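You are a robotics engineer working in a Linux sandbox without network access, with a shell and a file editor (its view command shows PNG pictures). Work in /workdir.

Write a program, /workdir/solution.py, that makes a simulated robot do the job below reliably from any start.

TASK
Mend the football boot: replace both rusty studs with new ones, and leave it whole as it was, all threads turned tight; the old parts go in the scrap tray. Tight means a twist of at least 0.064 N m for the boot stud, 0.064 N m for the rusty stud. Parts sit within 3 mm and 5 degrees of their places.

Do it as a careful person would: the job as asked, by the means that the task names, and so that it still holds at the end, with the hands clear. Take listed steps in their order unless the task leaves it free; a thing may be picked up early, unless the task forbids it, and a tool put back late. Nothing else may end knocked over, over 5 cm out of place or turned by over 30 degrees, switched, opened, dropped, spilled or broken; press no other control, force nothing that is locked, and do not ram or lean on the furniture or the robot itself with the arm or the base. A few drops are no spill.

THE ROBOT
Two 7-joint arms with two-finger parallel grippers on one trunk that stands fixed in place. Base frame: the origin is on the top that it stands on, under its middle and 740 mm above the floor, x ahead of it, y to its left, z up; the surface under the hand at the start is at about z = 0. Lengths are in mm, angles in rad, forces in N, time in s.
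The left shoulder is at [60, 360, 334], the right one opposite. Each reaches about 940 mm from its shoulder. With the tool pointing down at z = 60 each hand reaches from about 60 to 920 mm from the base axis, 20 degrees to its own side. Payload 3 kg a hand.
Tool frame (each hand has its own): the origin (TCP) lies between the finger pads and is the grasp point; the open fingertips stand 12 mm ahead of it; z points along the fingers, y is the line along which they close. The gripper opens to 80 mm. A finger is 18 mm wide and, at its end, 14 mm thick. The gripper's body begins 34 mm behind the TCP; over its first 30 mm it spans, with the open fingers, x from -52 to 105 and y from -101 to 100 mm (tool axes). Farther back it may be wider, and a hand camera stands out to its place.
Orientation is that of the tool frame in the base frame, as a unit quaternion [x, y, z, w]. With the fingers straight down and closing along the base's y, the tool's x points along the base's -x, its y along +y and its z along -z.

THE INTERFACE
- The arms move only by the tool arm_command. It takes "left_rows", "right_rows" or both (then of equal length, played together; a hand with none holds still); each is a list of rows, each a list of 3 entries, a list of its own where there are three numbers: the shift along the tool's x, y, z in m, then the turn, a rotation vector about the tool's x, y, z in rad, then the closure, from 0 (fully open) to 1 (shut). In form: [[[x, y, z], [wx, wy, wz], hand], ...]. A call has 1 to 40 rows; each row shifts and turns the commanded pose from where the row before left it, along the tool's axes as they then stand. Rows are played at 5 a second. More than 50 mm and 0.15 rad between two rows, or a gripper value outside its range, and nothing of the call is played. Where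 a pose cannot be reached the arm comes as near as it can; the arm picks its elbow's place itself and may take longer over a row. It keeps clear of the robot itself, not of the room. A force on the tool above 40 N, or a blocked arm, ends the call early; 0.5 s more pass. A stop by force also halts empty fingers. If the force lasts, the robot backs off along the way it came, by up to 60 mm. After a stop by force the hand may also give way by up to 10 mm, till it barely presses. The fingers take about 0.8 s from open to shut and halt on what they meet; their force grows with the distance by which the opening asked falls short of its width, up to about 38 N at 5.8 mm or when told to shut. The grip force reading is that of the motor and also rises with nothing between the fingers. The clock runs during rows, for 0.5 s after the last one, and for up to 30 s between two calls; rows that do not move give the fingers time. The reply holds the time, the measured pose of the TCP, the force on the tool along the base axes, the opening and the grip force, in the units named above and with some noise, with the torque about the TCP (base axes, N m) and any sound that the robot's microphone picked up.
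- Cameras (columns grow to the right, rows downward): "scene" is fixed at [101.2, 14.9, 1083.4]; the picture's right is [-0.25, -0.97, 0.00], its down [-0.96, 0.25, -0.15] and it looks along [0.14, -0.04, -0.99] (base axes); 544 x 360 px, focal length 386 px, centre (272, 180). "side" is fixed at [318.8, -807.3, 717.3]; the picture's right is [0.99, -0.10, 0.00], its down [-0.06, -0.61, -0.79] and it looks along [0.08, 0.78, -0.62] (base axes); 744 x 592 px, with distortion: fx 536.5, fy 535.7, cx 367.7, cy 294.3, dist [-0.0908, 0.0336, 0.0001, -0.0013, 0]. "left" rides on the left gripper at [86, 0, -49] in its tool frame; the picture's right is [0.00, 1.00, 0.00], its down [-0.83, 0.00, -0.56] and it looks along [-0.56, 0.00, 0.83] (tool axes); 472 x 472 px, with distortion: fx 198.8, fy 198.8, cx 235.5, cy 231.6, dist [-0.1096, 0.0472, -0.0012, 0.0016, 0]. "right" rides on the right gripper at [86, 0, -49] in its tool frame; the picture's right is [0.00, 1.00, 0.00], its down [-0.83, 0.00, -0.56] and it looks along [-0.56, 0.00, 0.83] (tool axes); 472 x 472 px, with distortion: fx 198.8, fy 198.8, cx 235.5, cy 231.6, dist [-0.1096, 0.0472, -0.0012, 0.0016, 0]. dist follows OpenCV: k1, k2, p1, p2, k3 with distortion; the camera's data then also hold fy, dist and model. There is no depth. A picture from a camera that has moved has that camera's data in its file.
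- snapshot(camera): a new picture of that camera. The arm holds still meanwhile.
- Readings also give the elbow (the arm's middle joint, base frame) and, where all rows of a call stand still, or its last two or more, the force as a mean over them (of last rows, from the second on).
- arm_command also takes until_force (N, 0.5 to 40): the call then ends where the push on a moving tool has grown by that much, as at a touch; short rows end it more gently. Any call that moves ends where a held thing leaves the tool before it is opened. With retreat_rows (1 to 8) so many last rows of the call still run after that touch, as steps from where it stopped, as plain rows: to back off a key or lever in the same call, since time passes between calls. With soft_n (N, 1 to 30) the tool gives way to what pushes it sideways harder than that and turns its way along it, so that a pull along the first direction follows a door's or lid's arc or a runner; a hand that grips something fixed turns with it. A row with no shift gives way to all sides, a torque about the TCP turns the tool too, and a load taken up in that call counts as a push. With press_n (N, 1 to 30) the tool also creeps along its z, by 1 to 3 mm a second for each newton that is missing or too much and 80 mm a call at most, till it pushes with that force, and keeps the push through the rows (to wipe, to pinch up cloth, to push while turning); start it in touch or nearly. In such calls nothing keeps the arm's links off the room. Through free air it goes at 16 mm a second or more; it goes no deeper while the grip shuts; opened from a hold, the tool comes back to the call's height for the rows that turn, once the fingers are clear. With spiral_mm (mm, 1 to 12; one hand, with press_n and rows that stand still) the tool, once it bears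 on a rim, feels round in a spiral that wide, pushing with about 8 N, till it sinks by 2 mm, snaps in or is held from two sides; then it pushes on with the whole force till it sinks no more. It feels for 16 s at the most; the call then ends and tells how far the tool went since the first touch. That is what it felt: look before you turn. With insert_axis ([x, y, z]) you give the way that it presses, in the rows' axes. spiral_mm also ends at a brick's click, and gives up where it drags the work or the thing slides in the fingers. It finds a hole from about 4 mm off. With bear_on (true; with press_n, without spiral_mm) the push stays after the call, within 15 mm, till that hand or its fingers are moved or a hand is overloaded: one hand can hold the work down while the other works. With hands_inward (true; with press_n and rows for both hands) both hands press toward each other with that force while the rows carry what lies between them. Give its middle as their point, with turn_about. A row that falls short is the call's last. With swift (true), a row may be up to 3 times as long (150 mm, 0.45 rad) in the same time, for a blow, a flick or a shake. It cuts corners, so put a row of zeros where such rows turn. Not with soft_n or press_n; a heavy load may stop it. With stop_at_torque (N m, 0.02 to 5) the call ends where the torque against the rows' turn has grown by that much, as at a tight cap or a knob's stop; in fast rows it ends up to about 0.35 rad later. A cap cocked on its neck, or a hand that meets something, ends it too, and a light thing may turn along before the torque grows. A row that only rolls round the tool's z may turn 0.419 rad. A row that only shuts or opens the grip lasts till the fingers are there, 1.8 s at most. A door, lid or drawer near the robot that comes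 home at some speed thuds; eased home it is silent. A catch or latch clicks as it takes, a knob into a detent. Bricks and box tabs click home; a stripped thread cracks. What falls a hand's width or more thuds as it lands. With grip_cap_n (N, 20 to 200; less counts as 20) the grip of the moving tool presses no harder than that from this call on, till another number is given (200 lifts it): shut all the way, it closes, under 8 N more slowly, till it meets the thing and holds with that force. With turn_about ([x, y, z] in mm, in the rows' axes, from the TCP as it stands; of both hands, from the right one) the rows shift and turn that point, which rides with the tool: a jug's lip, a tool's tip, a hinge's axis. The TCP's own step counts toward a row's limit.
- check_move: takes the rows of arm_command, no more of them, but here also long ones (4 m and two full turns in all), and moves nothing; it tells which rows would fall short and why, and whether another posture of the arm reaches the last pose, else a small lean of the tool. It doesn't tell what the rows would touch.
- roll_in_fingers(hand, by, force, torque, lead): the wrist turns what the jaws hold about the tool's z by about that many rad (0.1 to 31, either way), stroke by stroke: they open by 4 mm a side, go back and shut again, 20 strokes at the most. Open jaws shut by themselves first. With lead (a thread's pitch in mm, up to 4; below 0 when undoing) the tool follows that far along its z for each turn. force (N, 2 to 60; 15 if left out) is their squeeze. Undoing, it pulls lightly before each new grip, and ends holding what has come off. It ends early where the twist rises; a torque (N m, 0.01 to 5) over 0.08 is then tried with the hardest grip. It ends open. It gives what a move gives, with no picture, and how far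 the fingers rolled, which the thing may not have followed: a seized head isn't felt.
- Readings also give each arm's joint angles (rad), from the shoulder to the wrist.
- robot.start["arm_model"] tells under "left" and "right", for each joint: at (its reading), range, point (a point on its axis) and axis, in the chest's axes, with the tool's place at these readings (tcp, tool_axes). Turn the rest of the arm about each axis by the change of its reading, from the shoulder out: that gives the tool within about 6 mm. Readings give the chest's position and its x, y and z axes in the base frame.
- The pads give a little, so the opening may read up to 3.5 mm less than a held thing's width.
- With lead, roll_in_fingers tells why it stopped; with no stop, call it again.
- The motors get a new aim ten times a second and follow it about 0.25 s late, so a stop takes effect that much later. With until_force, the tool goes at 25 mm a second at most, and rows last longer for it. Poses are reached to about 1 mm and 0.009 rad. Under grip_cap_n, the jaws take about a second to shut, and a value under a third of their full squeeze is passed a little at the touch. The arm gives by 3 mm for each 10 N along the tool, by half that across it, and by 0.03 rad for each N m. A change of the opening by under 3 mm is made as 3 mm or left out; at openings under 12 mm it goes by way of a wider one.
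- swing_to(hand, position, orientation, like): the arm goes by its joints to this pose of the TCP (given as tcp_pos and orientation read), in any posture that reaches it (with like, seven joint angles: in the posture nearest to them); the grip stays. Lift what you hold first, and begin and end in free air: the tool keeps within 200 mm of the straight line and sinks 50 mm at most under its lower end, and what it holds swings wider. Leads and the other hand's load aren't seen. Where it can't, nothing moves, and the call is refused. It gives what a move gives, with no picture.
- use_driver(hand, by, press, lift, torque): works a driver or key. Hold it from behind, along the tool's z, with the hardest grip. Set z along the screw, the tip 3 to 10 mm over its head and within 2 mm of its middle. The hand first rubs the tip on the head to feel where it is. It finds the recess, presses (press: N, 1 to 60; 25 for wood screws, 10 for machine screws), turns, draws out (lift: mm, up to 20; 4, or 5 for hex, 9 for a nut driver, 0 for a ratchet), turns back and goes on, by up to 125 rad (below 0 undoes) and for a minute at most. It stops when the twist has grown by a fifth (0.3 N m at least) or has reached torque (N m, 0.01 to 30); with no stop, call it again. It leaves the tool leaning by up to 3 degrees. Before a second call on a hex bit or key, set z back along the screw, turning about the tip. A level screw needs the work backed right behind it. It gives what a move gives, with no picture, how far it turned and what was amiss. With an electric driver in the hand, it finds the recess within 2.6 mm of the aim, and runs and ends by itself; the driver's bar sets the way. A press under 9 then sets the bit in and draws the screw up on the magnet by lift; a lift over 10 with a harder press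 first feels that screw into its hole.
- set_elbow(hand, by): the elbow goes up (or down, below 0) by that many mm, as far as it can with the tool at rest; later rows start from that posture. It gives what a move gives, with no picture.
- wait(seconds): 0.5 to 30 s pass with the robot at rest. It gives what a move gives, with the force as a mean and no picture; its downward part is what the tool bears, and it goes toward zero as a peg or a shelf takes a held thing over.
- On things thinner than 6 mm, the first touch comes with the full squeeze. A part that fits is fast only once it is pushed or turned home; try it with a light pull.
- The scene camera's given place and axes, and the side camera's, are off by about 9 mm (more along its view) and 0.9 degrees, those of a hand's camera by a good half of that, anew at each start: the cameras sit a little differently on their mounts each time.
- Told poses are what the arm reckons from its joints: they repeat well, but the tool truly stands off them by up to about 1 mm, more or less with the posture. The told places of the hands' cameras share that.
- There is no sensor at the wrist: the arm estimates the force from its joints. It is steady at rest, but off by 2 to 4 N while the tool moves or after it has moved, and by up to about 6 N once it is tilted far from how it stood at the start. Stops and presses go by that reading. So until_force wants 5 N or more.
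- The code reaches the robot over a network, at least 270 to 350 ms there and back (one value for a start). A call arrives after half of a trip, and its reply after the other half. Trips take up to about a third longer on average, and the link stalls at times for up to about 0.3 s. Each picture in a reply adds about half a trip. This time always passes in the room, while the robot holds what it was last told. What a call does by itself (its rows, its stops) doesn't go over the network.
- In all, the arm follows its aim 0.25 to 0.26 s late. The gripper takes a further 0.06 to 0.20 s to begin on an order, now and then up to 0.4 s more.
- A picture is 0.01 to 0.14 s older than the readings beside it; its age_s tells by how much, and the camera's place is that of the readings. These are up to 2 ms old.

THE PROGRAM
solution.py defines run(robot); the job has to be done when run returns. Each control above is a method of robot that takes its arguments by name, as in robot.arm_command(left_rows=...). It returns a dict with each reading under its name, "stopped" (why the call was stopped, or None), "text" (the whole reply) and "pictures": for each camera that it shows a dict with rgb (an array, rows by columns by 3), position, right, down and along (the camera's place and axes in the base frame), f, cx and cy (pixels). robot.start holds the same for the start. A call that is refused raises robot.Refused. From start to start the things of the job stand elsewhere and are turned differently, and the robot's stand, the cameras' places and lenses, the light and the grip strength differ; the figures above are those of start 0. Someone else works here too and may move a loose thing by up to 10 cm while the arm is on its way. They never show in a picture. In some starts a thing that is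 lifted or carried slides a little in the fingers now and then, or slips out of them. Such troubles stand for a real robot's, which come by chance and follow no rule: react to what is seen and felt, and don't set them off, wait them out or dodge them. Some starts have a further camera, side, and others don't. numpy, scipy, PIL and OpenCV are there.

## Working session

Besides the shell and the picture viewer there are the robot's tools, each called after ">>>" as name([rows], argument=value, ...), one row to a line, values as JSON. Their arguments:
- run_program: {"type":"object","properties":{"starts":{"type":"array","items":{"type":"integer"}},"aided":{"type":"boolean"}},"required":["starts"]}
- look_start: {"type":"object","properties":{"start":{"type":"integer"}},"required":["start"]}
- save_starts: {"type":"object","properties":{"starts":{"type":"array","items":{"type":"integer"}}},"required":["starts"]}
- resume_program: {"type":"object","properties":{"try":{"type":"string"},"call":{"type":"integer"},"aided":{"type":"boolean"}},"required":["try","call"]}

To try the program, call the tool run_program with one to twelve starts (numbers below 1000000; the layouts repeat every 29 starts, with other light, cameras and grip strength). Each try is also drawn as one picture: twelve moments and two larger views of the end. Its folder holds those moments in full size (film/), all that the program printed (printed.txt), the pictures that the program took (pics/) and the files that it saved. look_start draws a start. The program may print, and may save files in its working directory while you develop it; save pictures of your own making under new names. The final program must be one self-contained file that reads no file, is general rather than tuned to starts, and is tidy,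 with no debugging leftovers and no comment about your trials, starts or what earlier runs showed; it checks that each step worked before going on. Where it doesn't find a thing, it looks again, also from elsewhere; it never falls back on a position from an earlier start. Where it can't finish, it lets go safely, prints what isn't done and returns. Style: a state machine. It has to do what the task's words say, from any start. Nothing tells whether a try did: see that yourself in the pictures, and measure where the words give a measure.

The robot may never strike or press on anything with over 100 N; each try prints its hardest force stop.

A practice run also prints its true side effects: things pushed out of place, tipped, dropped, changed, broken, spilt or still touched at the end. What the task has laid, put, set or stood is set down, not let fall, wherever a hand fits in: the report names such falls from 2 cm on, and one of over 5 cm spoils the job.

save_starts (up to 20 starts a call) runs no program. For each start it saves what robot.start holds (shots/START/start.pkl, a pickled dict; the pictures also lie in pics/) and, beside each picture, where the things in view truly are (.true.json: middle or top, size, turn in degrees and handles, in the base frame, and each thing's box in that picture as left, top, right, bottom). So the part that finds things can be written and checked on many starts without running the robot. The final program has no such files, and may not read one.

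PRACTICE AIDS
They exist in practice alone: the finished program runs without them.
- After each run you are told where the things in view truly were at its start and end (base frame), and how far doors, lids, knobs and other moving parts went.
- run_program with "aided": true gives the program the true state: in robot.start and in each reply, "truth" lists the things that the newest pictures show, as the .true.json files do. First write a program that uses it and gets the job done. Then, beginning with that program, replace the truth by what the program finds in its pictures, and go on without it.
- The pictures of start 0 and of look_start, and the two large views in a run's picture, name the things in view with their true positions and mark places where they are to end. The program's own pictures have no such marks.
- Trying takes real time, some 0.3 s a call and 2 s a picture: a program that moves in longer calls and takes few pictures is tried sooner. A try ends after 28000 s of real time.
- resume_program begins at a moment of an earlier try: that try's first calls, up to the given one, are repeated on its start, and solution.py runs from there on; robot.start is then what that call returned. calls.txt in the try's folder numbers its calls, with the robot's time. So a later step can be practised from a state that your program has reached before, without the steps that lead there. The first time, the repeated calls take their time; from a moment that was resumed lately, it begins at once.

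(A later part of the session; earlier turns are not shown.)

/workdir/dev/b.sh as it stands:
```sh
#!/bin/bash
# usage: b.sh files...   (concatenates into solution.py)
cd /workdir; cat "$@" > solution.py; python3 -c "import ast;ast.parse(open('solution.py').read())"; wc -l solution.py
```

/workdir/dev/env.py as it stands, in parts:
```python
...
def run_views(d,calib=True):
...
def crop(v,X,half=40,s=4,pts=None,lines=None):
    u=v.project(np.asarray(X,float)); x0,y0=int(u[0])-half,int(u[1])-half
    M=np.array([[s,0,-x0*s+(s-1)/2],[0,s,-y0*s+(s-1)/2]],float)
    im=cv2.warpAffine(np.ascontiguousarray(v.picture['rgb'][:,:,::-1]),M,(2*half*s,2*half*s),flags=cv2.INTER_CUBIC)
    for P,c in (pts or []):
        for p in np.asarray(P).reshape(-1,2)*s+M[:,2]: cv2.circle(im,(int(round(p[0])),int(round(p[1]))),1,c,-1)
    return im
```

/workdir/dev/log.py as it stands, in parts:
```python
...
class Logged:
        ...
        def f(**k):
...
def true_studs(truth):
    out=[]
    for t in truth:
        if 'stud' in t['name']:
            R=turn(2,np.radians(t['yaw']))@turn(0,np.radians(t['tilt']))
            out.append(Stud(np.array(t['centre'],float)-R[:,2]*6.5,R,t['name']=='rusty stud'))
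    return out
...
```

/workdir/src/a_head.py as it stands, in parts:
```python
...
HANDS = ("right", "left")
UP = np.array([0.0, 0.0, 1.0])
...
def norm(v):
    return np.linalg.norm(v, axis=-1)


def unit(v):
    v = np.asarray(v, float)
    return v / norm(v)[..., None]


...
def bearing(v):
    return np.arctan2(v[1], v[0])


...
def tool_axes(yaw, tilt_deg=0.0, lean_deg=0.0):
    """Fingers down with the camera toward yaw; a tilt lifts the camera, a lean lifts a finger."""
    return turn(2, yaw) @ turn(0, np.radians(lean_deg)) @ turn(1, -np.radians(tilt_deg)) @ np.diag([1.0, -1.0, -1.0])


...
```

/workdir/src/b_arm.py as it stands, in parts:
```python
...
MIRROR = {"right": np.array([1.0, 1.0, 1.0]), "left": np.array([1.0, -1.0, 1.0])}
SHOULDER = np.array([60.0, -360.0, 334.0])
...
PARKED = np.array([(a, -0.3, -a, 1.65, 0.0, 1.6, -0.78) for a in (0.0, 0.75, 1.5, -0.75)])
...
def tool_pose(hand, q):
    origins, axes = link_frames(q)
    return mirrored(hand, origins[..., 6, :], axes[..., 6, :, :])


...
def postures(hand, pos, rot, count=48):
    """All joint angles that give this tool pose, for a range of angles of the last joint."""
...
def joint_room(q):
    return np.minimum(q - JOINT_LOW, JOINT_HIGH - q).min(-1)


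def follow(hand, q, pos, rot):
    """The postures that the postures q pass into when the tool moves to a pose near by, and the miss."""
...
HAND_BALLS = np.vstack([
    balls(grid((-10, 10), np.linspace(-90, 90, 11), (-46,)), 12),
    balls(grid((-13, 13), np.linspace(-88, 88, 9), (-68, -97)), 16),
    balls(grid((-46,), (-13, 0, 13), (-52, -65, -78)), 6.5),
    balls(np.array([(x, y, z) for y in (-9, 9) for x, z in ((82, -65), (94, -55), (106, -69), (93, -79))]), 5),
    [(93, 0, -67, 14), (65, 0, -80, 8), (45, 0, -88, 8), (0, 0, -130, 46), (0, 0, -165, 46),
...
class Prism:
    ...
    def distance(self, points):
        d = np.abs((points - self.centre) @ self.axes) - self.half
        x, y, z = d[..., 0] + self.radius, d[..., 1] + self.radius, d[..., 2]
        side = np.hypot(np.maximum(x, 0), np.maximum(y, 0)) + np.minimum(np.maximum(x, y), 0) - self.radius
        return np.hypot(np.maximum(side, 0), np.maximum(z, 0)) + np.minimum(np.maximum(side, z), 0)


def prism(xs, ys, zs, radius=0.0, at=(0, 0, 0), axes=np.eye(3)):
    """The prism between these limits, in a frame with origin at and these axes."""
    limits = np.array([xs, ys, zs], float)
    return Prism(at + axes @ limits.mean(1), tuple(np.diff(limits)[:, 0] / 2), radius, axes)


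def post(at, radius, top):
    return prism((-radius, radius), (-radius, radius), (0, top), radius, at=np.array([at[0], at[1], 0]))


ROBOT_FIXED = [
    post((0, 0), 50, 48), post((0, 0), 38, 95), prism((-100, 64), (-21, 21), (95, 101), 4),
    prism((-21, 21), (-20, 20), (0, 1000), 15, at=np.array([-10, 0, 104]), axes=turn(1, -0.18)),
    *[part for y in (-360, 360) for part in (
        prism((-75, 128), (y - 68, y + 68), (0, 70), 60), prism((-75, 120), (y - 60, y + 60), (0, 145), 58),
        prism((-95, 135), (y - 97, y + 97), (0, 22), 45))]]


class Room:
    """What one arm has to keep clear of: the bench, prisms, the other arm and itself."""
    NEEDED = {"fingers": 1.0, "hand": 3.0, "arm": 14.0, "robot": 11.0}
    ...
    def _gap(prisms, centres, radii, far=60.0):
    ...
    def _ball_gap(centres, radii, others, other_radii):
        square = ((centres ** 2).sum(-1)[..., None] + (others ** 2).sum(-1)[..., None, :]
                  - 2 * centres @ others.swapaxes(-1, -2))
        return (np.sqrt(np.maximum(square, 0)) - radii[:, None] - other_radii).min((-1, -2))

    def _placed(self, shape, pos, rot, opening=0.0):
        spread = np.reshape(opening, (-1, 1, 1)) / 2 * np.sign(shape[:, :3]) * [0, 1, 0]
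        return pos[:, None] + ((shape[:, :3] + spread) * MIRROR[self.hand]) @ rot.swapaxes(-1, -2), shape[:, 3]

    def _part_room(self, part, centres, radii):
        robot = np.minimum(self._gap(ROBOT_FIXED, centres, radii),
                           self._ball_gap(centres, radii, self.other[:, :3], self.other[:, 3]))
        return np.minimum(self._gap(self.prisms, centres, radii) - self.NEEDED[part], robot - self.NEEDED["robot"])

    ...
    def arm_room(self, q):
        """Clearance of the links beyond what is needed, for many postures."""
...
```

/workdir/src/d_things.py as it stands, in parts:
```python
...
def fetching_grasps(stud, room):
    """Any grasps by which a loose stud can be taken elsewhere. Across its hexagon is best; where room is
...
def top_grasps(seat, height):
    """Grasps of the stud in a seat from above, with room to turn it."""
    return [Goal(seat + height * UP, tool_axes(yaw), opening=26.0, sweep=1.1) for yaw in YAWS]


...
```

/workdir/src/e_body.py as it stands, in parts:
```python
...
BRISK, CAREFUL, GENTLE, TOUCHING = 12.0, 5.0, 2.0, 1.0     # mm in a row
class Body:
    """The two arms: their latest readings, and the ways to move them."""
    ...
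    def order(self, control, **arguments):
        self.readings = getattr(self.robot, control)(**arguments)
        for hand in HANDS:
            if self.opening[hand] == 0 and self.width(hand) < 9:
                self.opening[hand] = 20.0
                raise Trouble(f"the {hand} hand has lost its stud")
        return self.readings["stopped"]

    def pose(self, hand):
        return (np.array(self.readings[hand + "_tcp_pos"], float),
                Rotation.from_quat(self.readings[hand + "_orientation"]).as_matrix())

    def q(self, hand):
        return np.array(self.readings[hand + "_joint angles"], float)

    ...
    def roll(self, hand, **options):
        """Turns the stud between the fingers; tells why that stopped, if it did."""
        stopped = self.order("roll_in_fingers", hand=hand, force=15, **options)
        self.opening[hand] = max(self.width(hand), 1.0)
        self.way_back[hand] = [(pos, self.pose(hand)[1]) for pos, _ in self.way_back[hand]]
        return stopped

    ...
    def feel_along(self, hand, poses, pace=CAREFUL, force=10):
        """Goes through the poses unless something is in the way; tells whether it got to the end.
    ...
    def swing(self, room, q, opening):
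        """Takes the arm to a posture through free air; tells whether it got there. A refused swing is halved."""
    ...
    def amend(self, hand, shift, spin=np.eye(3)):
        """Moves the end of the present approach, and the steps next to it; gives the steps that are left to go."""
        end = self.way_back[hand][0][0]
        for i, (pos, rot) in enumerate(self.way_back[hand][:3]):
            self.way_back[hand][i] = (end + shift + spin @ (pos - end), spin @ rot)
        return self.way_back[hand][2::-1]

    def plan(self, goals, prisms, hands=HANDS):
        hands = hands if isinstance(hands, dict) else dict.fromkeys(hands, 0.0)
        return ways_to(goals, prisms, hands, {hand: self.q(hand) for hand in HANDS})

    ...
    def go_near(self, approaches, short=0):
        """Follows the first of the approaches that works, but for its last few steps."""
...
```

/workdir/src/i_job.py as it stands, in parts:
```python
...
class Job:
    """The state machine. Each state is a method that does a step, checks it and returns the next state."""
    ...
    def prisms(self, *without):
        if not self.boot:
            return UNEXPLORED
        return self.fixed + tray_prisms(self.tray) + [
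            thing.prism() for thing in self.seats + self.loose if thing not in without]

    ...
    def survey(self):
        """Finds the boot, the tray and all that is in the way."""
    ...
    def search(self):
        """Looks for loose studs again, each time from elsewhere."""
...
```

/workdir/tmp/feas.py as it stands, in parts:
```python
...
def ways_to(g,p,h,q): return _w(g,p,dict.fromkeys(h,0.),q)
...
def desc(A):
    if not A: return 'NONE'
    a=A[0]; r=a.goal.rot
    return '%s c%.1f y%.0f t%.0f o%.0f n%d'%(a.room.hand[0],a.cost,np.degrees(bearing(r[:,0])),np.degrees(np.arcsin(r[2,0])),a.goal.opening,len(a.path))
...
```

```bash
cd /workdir; cat > dev/p1.py <<'E'

def run(robot):
    b=Body(robot); h='right'
    def chk(name,steps):
        pos,rot=b.pose(h)
        rows=[[ (np.array(s)@rot/1000).tolist(), (np.array(t,float)@rot).tolist(),0.675] for s,t in steps]
        r=robot.check_move(right_rows=rows); print(name,'|',r['text'][:420].replace('\n',' '))
        return r
    print(b.pose(h)[0],b.q(h))
    r=chk('up4x20',[((0,0,4),(0,0,0))]*20); print({k:v for k,v in r.items() if k!='text'})
    chk('up80',[((0,0,80),(0,0,0))])
    chk('up12x7',[((0,0,12),(0,0,0))]*7)
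    for d in ((15,0,0),(-15,0,0),(0,15,0),(0,-15,0)):
        chk('side%s'%(d,),[(d,(0,0,0))]+[((0,0,4),(0,0,0))]*20)
    for a in (0.15,-0.15):
        chk('roll%s'%a,[((0,0,0),(0,0,a))]+[((0,0,4),(0,0,0))]*20)
    pos,rot=tool_pose('left',PARKED[3])
    r=robot.swing_to(hand='left',position=pos.tolist(),like=PARKED[3].tolist(),orientation=Rotation.from_matrix(rot).as_quat().tolist()); print(r['left_joint angles'])
    chk('up4x20 left turned',[((0,0,4),(0,0,0))]*20)
    pos,rot=tool_pose('left',PARKED[1])
    r=robot.swing_to(hand='left',position=pos.tolist(),like=PARKED[1].tolist(),orientation=Rotation.from_matrix(rot).as_quat().tolist()); print(r['left_joint angles'])
    chk('up4x20 left turned',[((0,0,4),(0,0,0))]*20)
E
dev/b.sh src/[a-y]_*.py dev/p1.py
```

```text
1532 solution.py
```

>>> resume_program(try="024_start29", call=77, aided=true)

```text
start 29: the program ran to its end; ended at 348 s after 13 calls; force stops 0; side effects: none; picture: runs/025_start29/film.png
truly, at the start (base frame, mm): boot stud middle [266.0, 108.0, 150.0], turned -90.0 degrees; boot stud middle [307.0, -391.0, 8.0], turned -118.0 degrees; boot stud middle [276.0, -18.0, 150.0], turned -90.0 degrees; boot stud middle [215.0, -18.0, 150.0], turned -90.0 degrees; boot stud middle [339.0, -352.0, 8.0], turned -144.0 degrees; boot stud middle [216.0, -74.0, 150.0], turned -90.0 degrees; rusty stud middle [226.0, 108.0, 150.0], turned -90.0 degrees; rusty stud middle [276.0, -74.0, 150.0], turned -90.0 degrees; scrap top [201.0, 206.0, 4.0], turned -167.0 degrees; leaflet middle [651.0, -12.0, 133.0], turned -90.0 degrees
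truly, at the end (base frame, mm): boot stud middle [266.0, 108.0, 150.0], turned -90.0 degrees; boot stud middle [307.0, -391.0, 8.0], turned -118.0 degrees; boot stud middle [276.0, -18.0, 150.0], turned -90.0 degrees; boot stud middle [215.0, -18.0, 150.0], turned -90.0 degrees; boot stud middle [339.0, -352.0, 8.0], turned -144.0 degrees; boot stud middle [216.0, -74.0, 150.0], turned -90.0 degrees; rusty stud middle [226.0, 108.0, 150.0], turned -90.0 degrees; rusty stud middle [203.0, 205.0, 17.0], turned 150.0 degrees; scrap top [201.0, 207.0, 4.0], turned -167.0 degrees; scrap tray middle [201.0, 207.0, 14.0], turned -167.0 degrees
[202.6 205.4  20.8] [ 1.614  0.665 -0.269  2.044  0.368  0.476  1.597]
up4x20 | every row is in reach
{'stopped': None, 'every row is in reach': '', 'truth': [{'name': 'boot stud', 'centre': [266.0, 108.0, 150.0], 'size': [18.0, 16.0, 25.0], 'yaw': -90.0, 'tilt': 0, 'foot_top_z': [137.0, 162.0]}, {'name': 'boot stud', 'centre': [307.0, -391.0, 8.0], 'size': [18.0, 16.0, 25.0], 'yaw': -118.0, 'tilt': 90, 'foot_top_z': [0.0, 16.0]}, {'name': 'boot stud', 'centre': [276.0, -18.0, 150.0], 'size': [18.0, 16.0, 25.0], 'yaw': -90.0, 'tilt': 0, 'foot_top_z': [137.0, 162.0]}, {'name': 'boot stud', 'centre': [215.0, -18.0, 150.0], 'size': [18.0, 16.0, 25.0], 'yaw': -90.0, 'tilt': 0, 'foot_top_z': [137.0, 162.0]}, {'name': 'boot stud', 'centre': [339.0, -352.0, 8.0], 'size': [18.0, 16.0, 25.0], 'yaw': -144.0, 'tilt': 90, 'foot_top_z': [0.0, 16.0]}, {'name': 'boot stud', 'centre': [216.0, -74.0, 150.0], 'size': [18.0, 16.0, 25.0], 'yaw': -90.0, 'tilt': 0, 'foot_top_z': [137.0, 162.0]}, {'name': 'rusty stud', 'centre': [226.0, 108.0, 150.0], 'size': [18.0, 16.0, 25.0], 'yaw': -90.0, 'tilt': 0, 'foot_top_z': [137.0, 162.0]}, {'name': 'rusty stud',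 'centre': [203.0, 205.0, 17.0], 'size': [18.0, 16.0, 25.0], 'yaw': 150.0, 'tilt': 0, 'foot_top_z': [4.0, 29.0]}, {'name': 'scrap', 'top': [201.0, 207.0, 4.0], 'size': [124.0, 94.0], 'yaw': -167.0}, {'name': 'scrap tray', 'centre': [201.0, 207.0, 14.0], 'size': [130.0, 100.0, 28.0], 'yaw': -167.0, 'tilt': 0, 'foot_top_z': [0.0, 28.0]}], 'pictures': {}}
up80 | every row is in reach
up12x7 | every row is in reach
side(15, 0, 0) | every row is in reach
side(-15, 0, 0) | right hand would fall short: row 1 (row 1: the arm would meet the robot's body; short by 14.0 mm and 0.0 rad; another posture of the arm reaches the last pose)
side(0, 15, 0) | right hand would fall short: row 1 (row 1: the arm would meet the robot's body; short by 15.0 mm and 0.0 rad; another posture of the arm reaches the last pose)
side(0, -15, 0) | every row is in reach
roll0.15 | every row is in reach
roll-0.15 | right hand would fall short: row 1 (row 1: the arm would meet the robot's body; short by 0.0 mm and 0.14 rad; another posture of the arm reaches the last pose)
[-0.688, -0.288, 0.707, 1.653, -0.023, 1.597, -0.764]
up4x20 left turned | every row is in reach
[0.712, -0.288, -0.726, 1.648, 0.016, 1.6, -0.792]
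up4x20 left turned | every row is in reach
```

```bash
cd /workdir; cat > dev/p1.py <<'E'

import re,pickle
def run(robot):
    b=Body(robot); h='right'; out=[]
    pos0,rot0=b.pose(h)
    def probe(start,yaw,d,L=120):
        R=tool_axes(np.radians(yaw)); d=unit(d)
        p1=pos0+[30,-30,0]
        rows=[[((p1-pos0)@rot0/1000).tolist(),[0,0,0],0.675],[((np.array(start)-p1)@rot0/1000).tolist(),Rotation.from_matrix(rot0.T@R).as_rotvec().tolist(),0.675]]
        rows+=[[(d*L/30@R/1000).tolist(),[0,0,0],0.675]]*30
        t=robot.check_move(right_rows=rows)['text']
        m=re.search(r'row (\d+): ([^;]*); short by ([\d.]+)',t)
        if not m: print(start,yaw,d,'free'); return
        n=int(m.group(1)); p=np.array(start)+d*((n-2)*L/30-float(m.group(3)))
        if n>2: out.append((p,R,m.group(2)))
        hb,hr=Room(h,[],PARKED[0])._placed(HAND_BALLS,p[None],R[None])
        df=np.array([q.distance(hb[0])-hr for q in ROBOT_FIXED]); k=np.unravel_index(df.argmin(),df.shape)
        print(start,yaw,d,n,m.group(2)[-14:],p.round(0),'gap %.0f'%df.min(),int(k[0]),int(k[1]),hb[0][k[1]].round())
    for z in (20,60,100):
        for y in (200,240,300,360):
            probe([300,y,z],180,[-1,0,0],150)
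    for z in (20,60):
        for x in (160,200,230):
            probe([x,140,z],120,[0,1,0],150)
        for y in (200,260,340):
            probe([300,y,z],90,[-1,0,0],150)
            probe([300,y,z],150,[-1,0,0],150)
        for y in (0,60,120):
            probe([260,y,z],180,[-1,0,0],150)
    pickle.dump(out,open('probe.pkl','wb'))
E
dev/b.sh src/[a-y]_*.py dev/p1.py
```

```text
1540 solution.py
```

>>> resume_program(try="024_start29", call=77)

```text
start 29: the program ran to its end; ended at 351 s after 36 calls; force stops 0; side effects: none; picture: runs/026_start29/film.png
truly, at the start (base frame, mm): boot stud middle [266.0, 108.0, 150.0], turned -90.0 degrees; boot stud middle [307.0, -391.0, 8.0], turned -118.0 degrees; boot stud middle [276.0, -18.0, 150.0], turned -90.0 degrees; boot stud middle [215.0, -18.0, 150.0], turned -90.0 degrees; boot stud middle [339.0, -352.0, 8.0], turned -144.0 degrees; boot stud middle [216.0, -74.0, 150.0], turned -90.0 degrees; rusty stud middle [226.0, 108.0, 150.0], turned -90.0 degrees; rusty stud middle [276.0, -74.0, 150.0], turned -90.0 degrees; scrap top [201.0, 206.0, 4.0], turned -167.0 degrees; leaflet middle [651.0, -12.0, 133.0], turned -90.0 degrees
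truly, at the end (base frame, mm): boot stud middle [266.0, 108.0, 150.0], turned -90.0 degrees; boot stud middle [307.0, -391.0, 8.0], turned -118.0 degrees; boot stud middle [276.0, -18.0, 150.0], turned -90.0 degrees; boot stud middle [215.0, -18.0, 150.0], turned -90.0 degrees; boot stud middle [339.0, -352.0, 8.0], turned -144.0 degrees; boot stud middle [216.0, -74.0, 150.0], turned -90.0 degrees; rusty stud middle [226.0, 108.0, 150.0], turned -90.0 degrees; rusty stud middle [203.0, 205.0, 17.0], turned 150.0 degrees; scrap top [201.0, 207.0, 4.0], turned -167.0 degrees; scrap tray middle [201.0, 207.0, 14.0], turned -167.0 degrees
r arm [279. 360.  60.] gap 48 8 69 [173. 351. 129.]
[300, 200, 100] 180 [-1.  0.  0.] 31 e robot's body [161. 200. 100.] gap 42 8 56 [148. 288. 168.]
[300, 240, 100] 180 [-1.  0.  0.] 28 e robot's body [178. 240. 100.] gap 38 8 56 [165. 328. 168.]
[300, 300, 100] 180 [-1.  0.  0.] 13 e robot's body [249. 300. 100.] gap 39 8 73 [143. 309. 169.]
[300, 360, 100] 180 [-1.  0.  0.] 10  the other arm [265. 360. 100.] gap 41 8 69 [159. 351. 169.]
[160, 140, 20] 120 [0. 1. 0.] 9 e robot's body [160. 171.  20.] gap 36 7 73 [115. 267.  89.]
[200, 140, 20] 120 [0. 1. 0.] 15 e robot's body [200. 199.  20.] gap 36 7 69 [139. 286.  89.]
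[230, 140, 20] 120 [0. 1. 0.] 29  the other arm [230. 271.  20.] gap 40 7 69 [169. 358.  89.]
[300, 200, 20] 90 [-1.  0.  0.] 2 e robot's body [306. 200.  20.] gap 111 9 11 [216. 210.  66.]
[300, 200, 20] 150 [-1.  0.  0.] 25 e robot's body [189. 200.  20.] gap 37 7 73 [102. 261.  89.]
[300, 260, 20] 90 [-1.  0.  0.] 2 e robot's body [323. 260.  20.] gap 100 9 11 [233. 270.  66.]
[300, 260, 20] 150 [-1.  0.  0.] 13 e robot's body [248. 260.  20.] gap 36 7 69 [152. 305.  89.]
[300, 340, 20] 90 [-1.  0.  0.] 2  the other arm [362. 340.  20.] gap 131 7 40 [274. 353.  88.]
[300, 340, 20] 150 [-1.  0.  0.] 10  the other arm [265. 340.  20.] gap 41 7 69 [169. 385.  89.]
[260, 0, 20] 180 [-1.  0.  0.] 26 e robot's body [143.   0.  20.] gap -7 2 70 [50. -9. 99.]
[260, 60, 20] 180 [-1.  0.  0.] free
[260, 120, 20] 180 [-1.  0.  0.] free
[160, 140, 60] 120 [0. 1. 0.] 9 e robot's body [160. 171.  60.] gap 42 8 73 [115. 267. 129.]
[200, 140, 60] 120 [0. 1. 0.] 15 e robot's body [200. 199.  60.] gap 42 8 69 [139. 286. 129.]
[230, 140, 60] 120 [0. 1. 0.] 23  the other arm [230. 240.  60.] gap 49 8 69 [169. 327. 129.]
[300, 200, 60] 90 [-1.  0.  0.] 2 e robot's body [306. 200.  60.] gap 130 9 11 [216. 210. 106.]
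[300, 200, 60] 150 [-1.  0.  0.] 25 e robot's body [189. 200.  60.] gap 42 8 73 [102. 261. 129.]
[300, 260, 60] 90 [-1.  0.  0.] 2 e robot's body [323. 260.  60.] gap 117 7 11 [233. 270. 106.]
[300, 260, 60] 150 [-1.  0.  0.] 13 e robot's body [248. 260.  60.] gap 41 8 69 [152. 305. 129.]
[300, 340, 60] 90 [-1.  0.  0.] 2  the other arm [372. 340.  60.] gap 146 7 11 [282. 350. 106.]
[300, 340, 60] 150 [-1.  0.  0.] 11 e robot's body [259. 340.  60.] gap 40 8 69 [163. 385. 129.]
[260, 0, 60] 180 [-1.  0.  0.] 31 e robot's body [123.   0.  60.] gap 5 3 69 [ 17.  -9. 129.]
[260, 60, 60] 180 [-1.  0.  0.] free
[260, 120, 60] 180 [-1.  0.  0.] free
```

```bash
cd /workdir; head -9 runs/026_start29/printed.txt; cat > dev/p1.py <<'E'

import re,pickle
def run(robot):
    b=Body(robot); h='right'; out=[]
    room=Room(h,[],PARKED[0])
    b.swing(Room('left',[],b.q('right')),PARKED[0],80)
    def probe(start,yaw,d,L=120,tilt=0):
        R=tool_axes(np.radians(yaw),tilt); d=unit(d); start=np.array(start,float)
        qs=postures(h,start,R,96); qs=qs[joint_room(qs)>0.15]
        if not len(qs): print(start,yaw,'no posture'); return
        up=start+[0,0,200]
        qe,miss=follow(h,qs,start+d*L*0.3,R); qe,miss=follow(h,qe,start+d*L*0.6,R)
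        q=qs[np.argmin(0.25*np.abs(qs[:,2])+0.4*qs[:,4]**2+10*np.clip(0.2-joint_room(qe),0,None))]
        for k in range(1,6): q=follow(h,q[None],start+[0,0,40*k+30],R)[0][0]
        pos,rot=tool_pose(h,q)
        try: b.order('swing_to',hand=h,position=pos.tolist(),like=q.tolist(),orientation=Rotation.from_matrix(rot).as_quat().tolist())
        except robot.Refused as e: print(start,yaw,'refused'); return
        pos0,rot0=b.pose(h)
        rows=[[((start-pos0)@rot0/1000).tolist(),Rotation.from_matrix(rot0.T@R).as_rotvec().tolist(),0.675]]
        rows+=[[(d*L/30@R/1000).tolist(),[0,0,0],0.675]]*30
        t=robot.check_move(right_rows=rows)['text']
        m=re.search(r'row (\d+): ([^;]*); short by ([\d.]+)',t)
        if not m: print(start,yaw,d,'free'); p=start+d*L; n=31; why='free'
        else: n=int(m.group(1)); p=np.array(start)+d*((n-1)*L/30-float(m.group(3))); why=m.group(2)[-22:]
        q=b.q(h)[None]
        for pp in list(np.linspace(pos0,start,8))+list(np.linspace(start,p,8)): q=follow(h,q,pp,R)[0]
        hb,hr=room._placed(HAND_BALLS,p[None],R[None])
        df=np.array([x.distance(hb[0])-hr for x in ROBOT_FIXED]); k=np.unravel_index(df.argmin(),df.shape)
        print(start,yaw,d,n,why,p.round(0),'gap %.0f'%df.min(),int(k[0]),int(k[1]),'arm %.0f'%(room.arm_room(q)[0]+11),'jr %.2f'%joint_room(q)[0])
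    for yaw in (180,-120,-90,0):
        for y in (-180,-240,-360):
            probe([380,y,20],yaw,[-1,0,0],240)
    for yaw in (180,-90,90,0):
        probe([170,-100,20],yaw,[0,-1,0],150)
E
dev/b.sh src/[a-y]_*.py dev/p1.py
```

```text
[300, 200, 20] 180 [-1.  0.  0.] 31 e robot's body [161. 200.  20.] gap 30 7 56 [148. 288.  88.]
[300, 240, 20] 180 [-1.  0.  0.] 27 e robot's body [178. 240.  20.] gap 28 7 56 [165. 328.  88.]
[300, 300, 20] 180 [-1.  0.  0.] 11 e robot's body [261. 300.  20.] gap 37 7 73 [155. 309.  89.]
[300, 360, 20] 180 [-1.  0.  0.] 9  the other arm [271. 360.  20.] gap 37 7 69 [165. 351.  89.]
[300, 200, 60] 180 [-1.  0.  0.] 31 e robot's body [161. 200.  60.] gap 37 8 56 [148. 288. 128.]
[300, 240, 60] 180 [-1.  0.  0.] 27 e robot's body [178. 240.  60.] gap 33 8 56 [165. 328. 128.]
[300, 300, 60] 180 [-1.  0.  0.] 11  the other arm [261. 300.  60.] gap 42 8 73 [155. 309. 129.]
[300, 360, 60] 180 [-1.  0.  0.] 7  the other arm [279. 360.  60.] gap 48 8 69 [173. 351. 129.]
[300, 200, 100] 180 [-1.  0.  0.] 31 e robot's body [161. 200. 100.] gap 42 8 56 [148. 288. 168.]
1544 solution.py
```

>>> run_program(starts=[50], aided=true)

```text
start 50: the program ran to its end; ended at 56 s after 33 calls; force stops 0; side effects: none; picture: runs/027_start50/film.png
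truly, at the start (base frame, mm): boot stud middle [266.0, -92.0, 150.0], turned -90.0 degrees; boot stud middle [225.0, -484.0, 8.0], turned 138.0 degrees; boot stud middle [276.0, -218.0, 150.0], turned -90.0 degrees; boot stud middle [215.0, -218.0, 150.0], turned -90.0 degrees; boot stud middle [154.0, -189.0, 8.0], turned 165.0 degrees; boot stud middle [216.0, -274.0, 150.0], turned -90.0 degrees; rusty stud middle [226.0, -92.0, 150.0], turned -90.0 degrees; rusty stud middle [276.0, -274.0, 150.0], turned -90.0 degrees; scrap top [245.0, 68.0, 4.0], turned -78.0 degrees
truly, at the end (base frame, mm): boot stud middle [266.0, -92.0, 150.0], turned -90.0 degrees; boot stud middle [225.0, -484.0, 8.0], turned 138.0 degrees; boot stud middle [276.0, -218.0, 150.0], turned -90.0 degrees; boot stud middle [215.0, -218.0, 150.0], turned -90.0 degrees; boot stud middle [154.0, -189.0, 8.0], turned 165.0 degrees; boot stud middle [216.0, -274.0, 150.0], turned -90.0 degrees; rusty stud middle [226.0, -92.0, 150.0], turned -90.0 degrees; rusty stud middle [276.0, -274.0, 150.0], turned -90.0 degrees; scrap top [245.0, 68.0, 4.0], turned -78.0 degrees; scrap tray middle [245.0, 68.0, 14.0], turned -78.0 degrees
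[ 380. -180.   20.] 180 [-1.  0.  0.] 31  meet the robot's body [ 144. -180.   20.] gap 32 4 40 arm 51 jr 0.19
[ 380. -240.   20.] 180 [-1.  0.  0.] 26  meet the robot's body [ 188. -240.   20.] gap 37 4 40 arm 10 jr -0.16
[ 380. -360.   20.] 180 [-1.  0.  0.] 15  meet the robot's body [ 271. -360.   20.] gap 37 4 69 arm 57 jr 0.17
[ 380. -180.   20.] -120 [-1.  0.  0.] 27  meet the robot's body [ 177. -180.   20.] gap 37 4 73 arm 57 jr 0.15
[ 380. -240.   20.] -120 [-1.  0.  0.] 21  meet the robot's body [ 223. -240.   20.] gap 37 4 73 arm 57 jr 0.15
[ 380. -360.   20.] -120 [-1.  0.  0.] 18  meet the robot's body [ 251. -360.   20.] gap 31 4 56 arm 49 jr 0.15
[ 380. -180.   20.] -90 [-1.  0.  0.] 31  meet the robot's body [ 150. -180.   20.] gap 38 4 73 arm 57 jr 0.19
[ 380. -240.   20.] -90 [-1.  0.  0.] 27  meet the robot's body [ 175. -240.   20.] gap 29 4 56 arm 4 jr -0.18
[ 380. -360.   20.] -90 [-1.  0.  0.] 16  meet the robot's body [ 266. -360.   20.] gap 36 5 82 arm 43 jr 0.16
[ 380. -180.   20.] 0 [-1.  0.  0.] free
[ 380. -180.   20.] 0 [-1.  0.  0.] 31 free [ 140. -180.   20.] gap 30 4 38 arm 48 jr 0.12
[ 380. -240.   20.] 0 [-1.  0.  0.] 27  meet the robot's body [ 179. -240.   20.] gap 29 4 38 arm 22 jr 0.04
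[ 380. -360.   20.] 0 [-1.  0.  0.] 22  meet the robot's body [ 215. -360.   20.] gap 35 4 61 arm 36 jr 0.08
[ 170. -100.   20.] 180 [ 0. -1.  0.] 24  meet the robot's body [ 170. -207.   20.] gap 33 4 40 arm -15 jr -0.20
[ 170. -100.   20.] -90 [ 0. -1.  0.] 25  meet the robot's body [ 170. -217.   20.] gap 37 4 72 arm -23 jr -0.22
[ 170. -100.   20.] 90 [ 0. -1.  0.] 1  meet the robot's body [170. -41.  20.] gap 6 2 40 arm 57 jr 0.13
[ 170. -100.   20.] 0 [ 0. -1.  0.] 25  meet the robot's body [ 170. -214.   20.] gap 30 4 38 arm -21 jr -0.22
```

```bash
cd /workdir; python3 - <<'E'
import re
p='src/b_arm.py'; s=open(p).read()
s=s.replace('''        prism((-95, 135), (y - 97, y + 97), (0, 22), 45))]]
''','''        prism((-95, 135), (y - 97, y + 97), (0, 22), 45))]]
# The robot by itself keeps well away from the feet of the arms, and each arm from the other.
KEPT_CLEAR = ROBOT_FIXED + [post(SHOULDER * MIRROR[hand], 96, 175) for hand in HANDS]
ARMS_APART = 26.0
''')
s=s.replace('''        robot = np.minimum(self._gap(ROBOT_FIXED, centres, radii),
                           self._ball_gap(centres, radii, self.other[:, :3], self.other[:, 3]))''','''        robot = np.minimum(self._gap(KEPT_CLEAR, centres, radii),
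                           self._ball_gap(centres, radii, self.other[:, :3], self.other[:, 3] + ARMS_APART))''')
open(p,'w').write(s)
E
cat tmp/feas2.py; cat tmp/feas.py | head -50
```

```text
import sys; args=sys.argv[1:]; sys.argv=sys.argv[:1]
exec(open('/workdir/tmp/feas.py').read())
top=Stud(np.array([0,0,14.]),tool_axes(0))
s0=lying(np.array([0,0,8.]),0); g=fitting_grasps(s0)[0]; side=s0.seen_from(g.pos,g.rot)
def c(A): return '%.1f'%A[0].cost if A else ' - '
for i in map(int,args):
    boot,tray,leaf,studs,pr=world(i); t0=time.time(); o=''
    o+=' tray '+' '.join(c(ways_to(tray_poses(top,tray,[]),pr(),[h],Q)) for h in HANDS)
    for k in (0,5):
        seat=boot.point(*SEATS[k],SEAT_Z); P=pr([k])+[post(seat,10,SEAT_Z)]
        o+=' | top%d '%k+' '.join(c(ways_to(top_grasps(seat,14),P,[h],Q)) for h in HANDS)
        o+=' ins '+' '.join(c(ways_to(standing_poses(side,seat),P,[h],Q)) for h in HANDS)
    print(i,o,'t%.0f'%(time.time()-t0),flush=True)
exec(open('/workdir/dev/env.py').read())
def world(i):
    boot,tray,leaf,studs,walls=layout(i)
    block=Place(boot.point(-270,-81),0)
    fixed=boot_prisms(boot)+tray_prisms(tray)+block_prisms(block)+(leaflet_prisms(leaf) if leaf else [])+wall_prisms(*walls)
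    def pr(skip=()): return fixed+[post(boot.point(*x),10,163) for k,x in enumerate(SEATS) if k not in skip]
    return boot,tray,leaf,studs,pr
_w=ways_to
def ways_to(g,p,h,q): return _w(g,p,dict.fromkeys(h,0.),q)
# def wt
Q={h:PARKED[0] for h in HANDS}
def desc(A):
    if not A: return 'NONE'
    a=A[0]; r=a.goal.rot
    return '%s c%.1f y%.0f t%.0f o%.0f n%d'%(a.room.hand[0],a.cost,np.degrees(bearing(r[:,0])),np.degrees(np.arcsin(r[2,0])),a.goal.opening,len(a.path))
if __name__=='__main__' and len(sys.argv)>1:
  for i in map(int,sys.argv[1:]):
    boot,tray,leaf,studs,pr=world(i); out=[]; t0=time.time()
    for k,s in enumerate(studs):
        P=pr()+[studs[1-k].prism()]
        L=ways_to(looks_at(s.middle,pr()+ROBOT_FIXED,(140,180,230,290)),P+[s.prism()],HANDS,Q)
        A=ways_to(fitting_grasps(s),P,HANDS,Q) if abs(s.axis[2])<.5 else []
        o='look %.0f '%norm(L[0].goal.pos+L[0].goal.rot@CAMERA_AT-s.middle) if L else 'NOLOOK '
        o+='fit '+desc(A)
        if not A or A[0].cost>4:
            for n in (600,6000):
                A=ways_to(fetching_grasps(s,n),P,HANDS,Q)
                if A and A[0].cost<5: break
            o+=' fetch%d '%n+desc(A)
        out.append(o)
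    print(i,' | '.join(out),'t%.0f'%(time.time()-t0),flush=True)
```

```bash
cd /workdir; python3 - <<'E'
p='tmp/feas.py'; s=open(p).read()
s=s.replace('''            for n in (600,6000):
                A=ways_to(fetching_grasps(s,n),P,HANDS,Q)
                if A and A[0].cost<5: break
            o+=' fetch%d '%n+desc(A)''','''            A=ways_to([g for h in HANDS for g in fetching_grasps(s,Room(h,P,PARKED[0]))],P,HANDS,Q)
            o+=' fetch '+desc(A)''')
open(p,'w').write(s)
E
export OMP_NUM_THREADS=1; (python3 tmp/feas.py $(seq 0 2 28) > tmp/fa.txt 2>&1 &  python3 tmp/feas.py $(seq 1 2 28) > tmp/fb.txt 2>&1; wait); sort -n tmp/fa.txt tmp/fb.txt
```

```text
0 look 140 fit l c3.1 y152 t-12 o30 n11 | look 140 fit l c1.5 y126 t-12 o30 n6 t2
1 look 140 fit NONE fetch l c3.3 y29 t-2 o32 n11 | look 230 fit NONE fetch l c6.9 y-95 t-33 o34 n16 t28
2 look 140 fit NONE fetch r c7.2 y180 t-8 o70 n26 | look 140 fit NONE fetch r c7.3 y-34 t39 o53 n15 t21
3 look 140 fit NONE fetch NONE | look 140 fit NONE fetch r c1.6 y-145 t33 o28 n10 t6
4 look 140 fit NONE fetch r c2.2 y6 t-5 o28 n6 | look 140 fit l c0.6 y-42 t-12 o30 n6 t4
5 look 180 fit NONE fetch l c5.7 y-162 t5 o36 n13 | look 140 fit NONE fetch l c4.4 y-125 t-17 o40 n13 t20
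6 look 140 fit NONE fetch r c7.6 y17 t-41 o39 n13 | look 140 fit l c1.0 y61 t-12 o30 n6 t11
7 look 140 fit NONE fetch l c3.9 y-2 t-32 o34 n14 | look 140 fit NONE fetch l c1.9 y57 t3 o29 n9 t8
8 look 140 fit r c3.5 y172 t-12 o30 n9 | look 230 fit NONE fetch l c2.1 y-178 t4 o29 n11 t6
9 look 140 fit NONE fetch r c7.6 y-167 t-17 o38 n13 | look 140 fit NONE fetch l c3.5 y-84 t-13 o36 n9 t23
10 look 140 fit l c0.6 y37 t-12 o30 n7 | look 140 fit NONE fetch l c3.5 y95 t8 o34 n7 t4
11 look 140 fit NONE fetch l c2.8 y87 t9 o29 n10 | look 140 fit NONE fetch l c4.0 y-36 t1 o73 n6 t6
12 look 140 fit NONE fetch l c3.3 y-50 t-34 o30 n14 | look 140 fit NONE fetch l c6.5 y166 t-21 o32 n26 t23
13 look 140 fit NONE fetch l c2.8 y9 t-14 o36 n6 | look 140 fit NONE fetch l c5.4 y-180 t-5 o37 n13 t14
14 look 140 fit NONE fetch l c4.7 y137 t39 o38 n14 | look 140 fit NONE fetch l c2.8 y-2 t2 o36 n6 t12
15 look 140 fit l c0.3 y-56 t-12 o30 n6 | look 140 fit NONE fetch l c1.2 y115 t20 o28 n10 t4
16 look 140 fit NONE fetch r c5.1 y69 t-32 o52 n15 | look 140 fit NONE fetch r c2.4 y13 t-33 o29 n14 t15
17 look 140 fit NONE fetch r c4.0 y2 t-26 o35 n9 | look 140 fit NONE fetch l c2.1 y-88 t-19 o40 n7 t9
18 look 140 fit r c1.3 y-16 t-12 o30 n9 | look 140 fit r c2.1 y90 t-12 o30 n12 t3
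19 look 140 fit NONE fetch r c2.5 y21 t-18 o37 n6 | look 140 fit NONE fetch r c5.2 y-164 t-15 o29 n12 t18
20 look 140 fit r c0.7 y-80 t-12 o30 n7 | look 140 fit NONE fetch l c3.7 y-178 t30 o36 n7 t5
21 look 140 fit NONE fetch r c4.7 y-41 t-4 o36 n6 | look 180 fit NONE fetch l c9.1 y-165 t-8 o53 n13 t18
22 look 140 fit l c3.0 y6 t-12 o30 n6 | look 140 fit l c2.9 y101 t-12 o30 n6 t2
23 look 140 fit NONE fetch r c1.1 y-152 t22 o28 n6 | look 140 fit l c0.6 y68 t-12 o30 n10 t5
24 look 140 fit NONE fetch r c2.5 y-129 t44 o29 n11 | look 140 fit l c1.3 y-66 t-12 o30 n9 t5
25 look 140 fit NONE fetch l c5.5 y169 t36 o36 n12 | look 140 fit NONE fetch l c2.6 y103 t28 o35 n10 t18
26 look 140 fit l c0.7 y-56 t-12 o30 n6 | look 140 fit NONE fetch l c3.8 y1 t4 o37 n6 t4
27 look 140 fit NONE fetch l c2.4 y6 t-5 o36 n9 | look 140 fit NONE fetch l c2.0 y24 t-3 o36 n6 t5
28 look 140 fit NONE fetch r c3.9 y8 t-27 o33 n9 | look 140 fit NONE fetch l c2.7 y-2 t2 o28 n6 t6
```

```bash
cd /workdir; export OMP_NUM_THREADS=1; (python3 tmp/feas2.py $(seq 0 2 28) > tmp/fa.txt 2>&1 &  python3 tmp/feas2.py $(seq 1 2 28) > tmp/fb.txt 2>&1; wait); sort -n tmp/fa.txt tmp/fb.txt
```

```text
0  tray 2.5 3.8 | top0 3.4 2.3 ins 1.8 1.8 | top5 2.6 6.0 ins  -   -  t7
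1  tray 1.5 3.7 | top0 2.9 2.3 ins 2.3 1.7 | top5 2.9  -  ins  -  6.4 t7
2  tray 4.5 1.3 | top0 2.3 4.6 ins 1.9 1.7 | top5  -   -  ins  -   -  t6
3  tray 0.2 2.7 | top0 6.5 2.3 ins 1.7 1.9 | top5 2.7 2.9 ins 3.5 7.8 t7
4  tray 0.2 0.7 | top0 2.3 2.4 ins 2.0 1.7 | top5 3.1  -  ins  -   -  t3
5  tray 1.2 3.5 | top0 3.4 2.3 ins 2.1 1.8 | top5 2.6 6.0 ins  -   -  t5
6  tray 0.2 1.5 | top0 4.2 2.3 ins 2.1 1.7 | top5 2.6  -  ins  -   -  t5
7  tray 2.1 3.3 | top0 3.4 2.3 ins 1.8 1.8 | top5 2.6 6.0 ins  -   -  t6
8  tray 0.2 0.2 | top0 6.5 2.3 ins 1.7 1.9 | top5 2.7 2.9 ins 3.5 7.8 t5
9  tray 1.7 5.1 | top0 3.4 2.3 ins 1.8 1.8 | top5 2.6 6.0 ins  -   -  t6
10  tray 0.4 2.3 | top0 3.4 2.3 ins 1.8 1.8 | top5 2.6 6.0 ins  -   -  t4
11  tray 0.5 2.3 | top0 3.4 2.3 ins 1.8 1.8 | top5 2.6 6.0 ins  -   -  t4
12  tray 0.2 2.4 | top0 6.5 2.3 ins 2.0 2.7 | top5 2.7 2.9 ins 3.5 7.8 t6
13  tray 1.0 3.5 | top0 3.4 2.3 ins 1.8 1.8 | top5 2.6 6.0 ins  -   -  t4
14  tray 0.3 2.6 | top0 4.6 2.3 ins 1.8 1.8 | top5 2.6 4.0 ins 3.9  -  t5
15  tray 0.9 2.4 | top0 2.3 2.4 ins 2.1 1.7 | top5 3.1  -  ins  -   -  t4
16  tray 1.4 1.2 | top0 2.3 4.3 ins 4.5 6.1 | top5 4.5 2.6 ins 2.1 1.8 t8
17  tray 1.2 1.3 | top0 2.4 2.4 ins 1.8 1.7 | top5 2.6  -  ins 5.1  -  t7
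18  tray 0.2 1.0 | top0 3.4 2.3 ins 1.8 1.8 | top5 2.6 6.0 ins  -   -  t4
19  tray 0.2 0.3 | top0 3.4 2.3 ins 1.8 1.8 | top5 2.6 6.0 ins  -   -  t4
20  tray 0.8 2.7 | top0 6.5 2.3 ins 2.0 4.9 | top5 2.7 2.9 ins 3.5 7.8 t7
21  tray 0.3 1.0 | top0  -  2.8 ins 1.7 2.0 | top5 5.2 2.6 ins 2.5 4.4 t7
22  tray 0.2 1.2 | top0 3.4 2.3 ins 1.8 1.8 | top5 2.6 6.0 ins  -   -  t4
23  tray 1.4 2.4 | top0 2.3 2.4 ins 2.1 1.7 | top5 3.1  -  ins  -   -  t4
24  tray 0.2 0.2 | top0 4.6 2.3 ins 1.8 1.8 | top5 2.6 4.0 ins 3.9  -  t6
25  tray 0.7 2.3 | top0 6.5 2.3 ins 2.5 1.8 | top5 2.8 5.3 ins  -   -  t6
26  tray 0.3 2.5 | top0  -  2.3 ins 1.8 1.8 | top5 3.1 6.4 ins 3.3 9.0 t12
27  tray 0.7 1.3 | top0 2.3 2.4 ins 1.8 1.7 | top5 3.1  -  ins  -   -  t4
28  tray 1.2 3.4 | top0 3.4 2.3 ins 1.8 1.8 | top5 2.6 6.0 ins  -   -  t4
```

```bash
cd /workdir; cat > dev/p2.py <<'E'

def run(robot):
    robot=Logged(robot); job=Job(robot); job.survey(); body=job.body
    seat=job.seats[5]; h='right'
    G=top_grasps(seat.pos,13.5)
    for g in G: g.sweep=0.5
    for hh in HANDS:
        A=body.plan(G,job.prisms(seat),[hh]); print(hh,[(round(a.cost,1),round(np.degrees(bearing(a.goal.rot[:,0]))),a.q) for a in A])
    hand,goal=job.go_near(G,[seat],short=2)
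    print(hand,goal.pos,np.degrees(bearing(goal.rot[:,0])),body.q(hand))
    for sgn in (1,-1):
        print(robot.check_move(**{hand+'_rows':[[[0,0,0.024],[0,0,0],0.675]]+[[[0,0,0],[0,0,0.1*sgn],0.675]]*20})['text'][:200])
    t=[s for s in true_studs(robot.truth) if norm(s.pos-seat.pos)<8][0]
    steps=body.amend(hand,(t.pos-seat.pos)*[1,1,0]); print(body.feel_along(hand,steps,GENTLE,8))
    for k in range(2):
        print(body.roll(hand,by=-25,lead=-0.4),body.readings['fingers rolled'],body.readings['strokes'],body.q(hand),np.degrees(bearing(body.pose(hand)[1][:,0])))
        body.feel_along(hand, [(steps[-1][0] + 0.5 * UP, body.pose(hand)[1])], GENTLE, 8)
E
dev/b.sh src/[a-y]_*.py dev/log.py dev/p2.py
```

```text
1572 solution.py
```

>>> run_program(starts=[31], aided=true)

```text
start 31: the program ran to its end; ended at 187 s after 26 calls; force stops 0; side effects: none; picture: runs/028_start31/film.png
truly, at the start (base frame, mm): boot stud middle [266.0, 308.0, 150.0], turned -90.0 degrees; boot stud middle [149.0, 166.0, 8.0], turned -177.0 degrees; boot stud middle [276.0, 182.0, 150.0], turned -90.0 degrees; boot stud middle [215.0, 182.0, 150.0], turned -90.0 degrees; boot stud middle [165.0, 123.0, 8.0], turned 46.0 degrees; boot stud middle [216.0, 126.0, 150.0], turned -90.0 degrees; rusty stud middle [226.0, 308.0, 150.0], turned -90.0 degrees; rusty stud middle [276.0, 126.0, 150.0], turned -90.0 degrees; scrap top [369.0, 430.0, 4.0], turned -73.0 degrees; scrap tray middle [369.0, 430.0, 14.0], turned -73.0 degrees; leaflet middle [592.0, 144.0, 133.0], turned -89.0 degrees
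truly, at the end (base frame, mm): boot stud middle [266.0, 308.0, 150.0], turned -90.0 degrees; boot stud middle [149.0, 166.0, 8.0], turned -177.0 degrees; boot stud middle [276.0, 182.0, 150.0], turned -90.0 degrees; boot stud middle [215.0, 182.0, 150.0], turned -90.0 degrees; boot stud middle [165.0, 123.0, 8.0], turned 46.0 degrees; boot stud middle [216.0, 126.0, 150.0], turned -90.0 degrees; rusty stud middle [226.0, 308.0, 154.0], turned -129.0 degrees; rusty stud middle [276.0, 126.0, 150.0], turned -90.0 degrees; scrap top [369.0, 430.0, 4.0], turned -73.0 degrees; scrap tray middle [369.0, 430.0, 14.0], turned -73.0 degrees; leaflet middle [592.0, 144.0, 133.0], turned -89.0 degrees
right [(np.float64(3.3), -30, array([ 0.63,  0.54,  0.86,  1.54, -0.43,  1.25, -1.06])), (np.float64(4.5), -15, array([ 0.38,  1.32,  1.52,  1.49, -1.18,  1.5 , -1.03])), (np.float64(5.1), 0, array([ 0.37,  1.42,  1.62,  1.53, -1.42,  1.63, -1.23])), (np.float64(5.4), -30, array([ 0.41,  1.14,  1.53,  1.38, -1.  ,  1.58, -0.82]))]
left []
right [231.24 306.29 156.7 ] -30.00000000000003 [ 0.73  0.73  0.73  1.61 -0.55  1.02 -0.98]
every row is in reach
every row is in reach
True
None -15.01 6 [ 0.59  0.9   0.95  1.59 -0.81  1.09 -3.3 ] 110.36232588412139
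None -15.708 6 [ 0.6   0.88  0.93  1.59 -0.79  1.07 -3.32] 110.93660668089458
```

```bash
cd /workdir; cat > tmp/c2.py <<'E'
exec(open('/workdir/dev/env.py').read())
V=run_views('runs/024_start29'); ims=[]
for v in V:
    n=int(v.f[-7:-4])
    if n in (33,38,42,45,53,60,64,71):
        pos,rot=v.pose
        t=[t for t in v.truth if t['name']=='rusty stud' and norm(np.array(t['centre'])-pos)<30]
        print(n,[(x['centre'],x['yaw'],x['tilt'],x['size']) for x in t],pos,np.degrees(np.arcsin(rot[2,:2])))
        ims.append(crop(v,pos+rot@[0,0,5],40,4))
cv2.imwrite('tmp/o.png',np.vstack([np.hstack(ims[:4]),np.hstack(ims[4:8])]))
E
OMP_NUM_THREADS=1 python3 tmp/c2.py
```

```text
33 [([282.0, -75.0, 199.0], 70.0, 2, [18.0, 16.0, 25.0])] [282.5 -74.4 203.7] [-1.08 -0.06]
38 [([202.0, 205.0, 65.0], 150.0, 5, [18.0, 16.0, 25.0])] [201.7 204.7  69.5] [-1.25  5.92]
42 [([202.0, 204.0, 126.0], 150.0, 8, [18.0, 16.0, 25.0])] [201.6 203.4 130.3] [0.57 8.64]
45 [([243.0, 228.0, 199.0], -150.0, 29, [18.0, 16.0, 25.0])] [245.2 228.7 202.6] [30.24  0.06]
53 [([203.0, 207.0, 126.0], 150.0, 11, [18.0, 16.0, 25.0])] [202.  205.8 129.8] [-2.74 11.07]
60 [([202.0, 206.0, 66.0], 150.0, 5, [18.0, 16.0, 25.0])] [201.6 205.3  69.9] [-1.26  5.45]
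64 [([202.0, 206.0, 125.0], 150.0, 11, [18.0, 16.0, 25.0])] [201.4 205.9 129.4] [-2.95 11.13]
71 [([203.0, 206.0, 65.0], 150.0, 6, [18.0, 16.0, 25.0])] [202.5 205.4  69.4] [-1.62  5.9 ]
```

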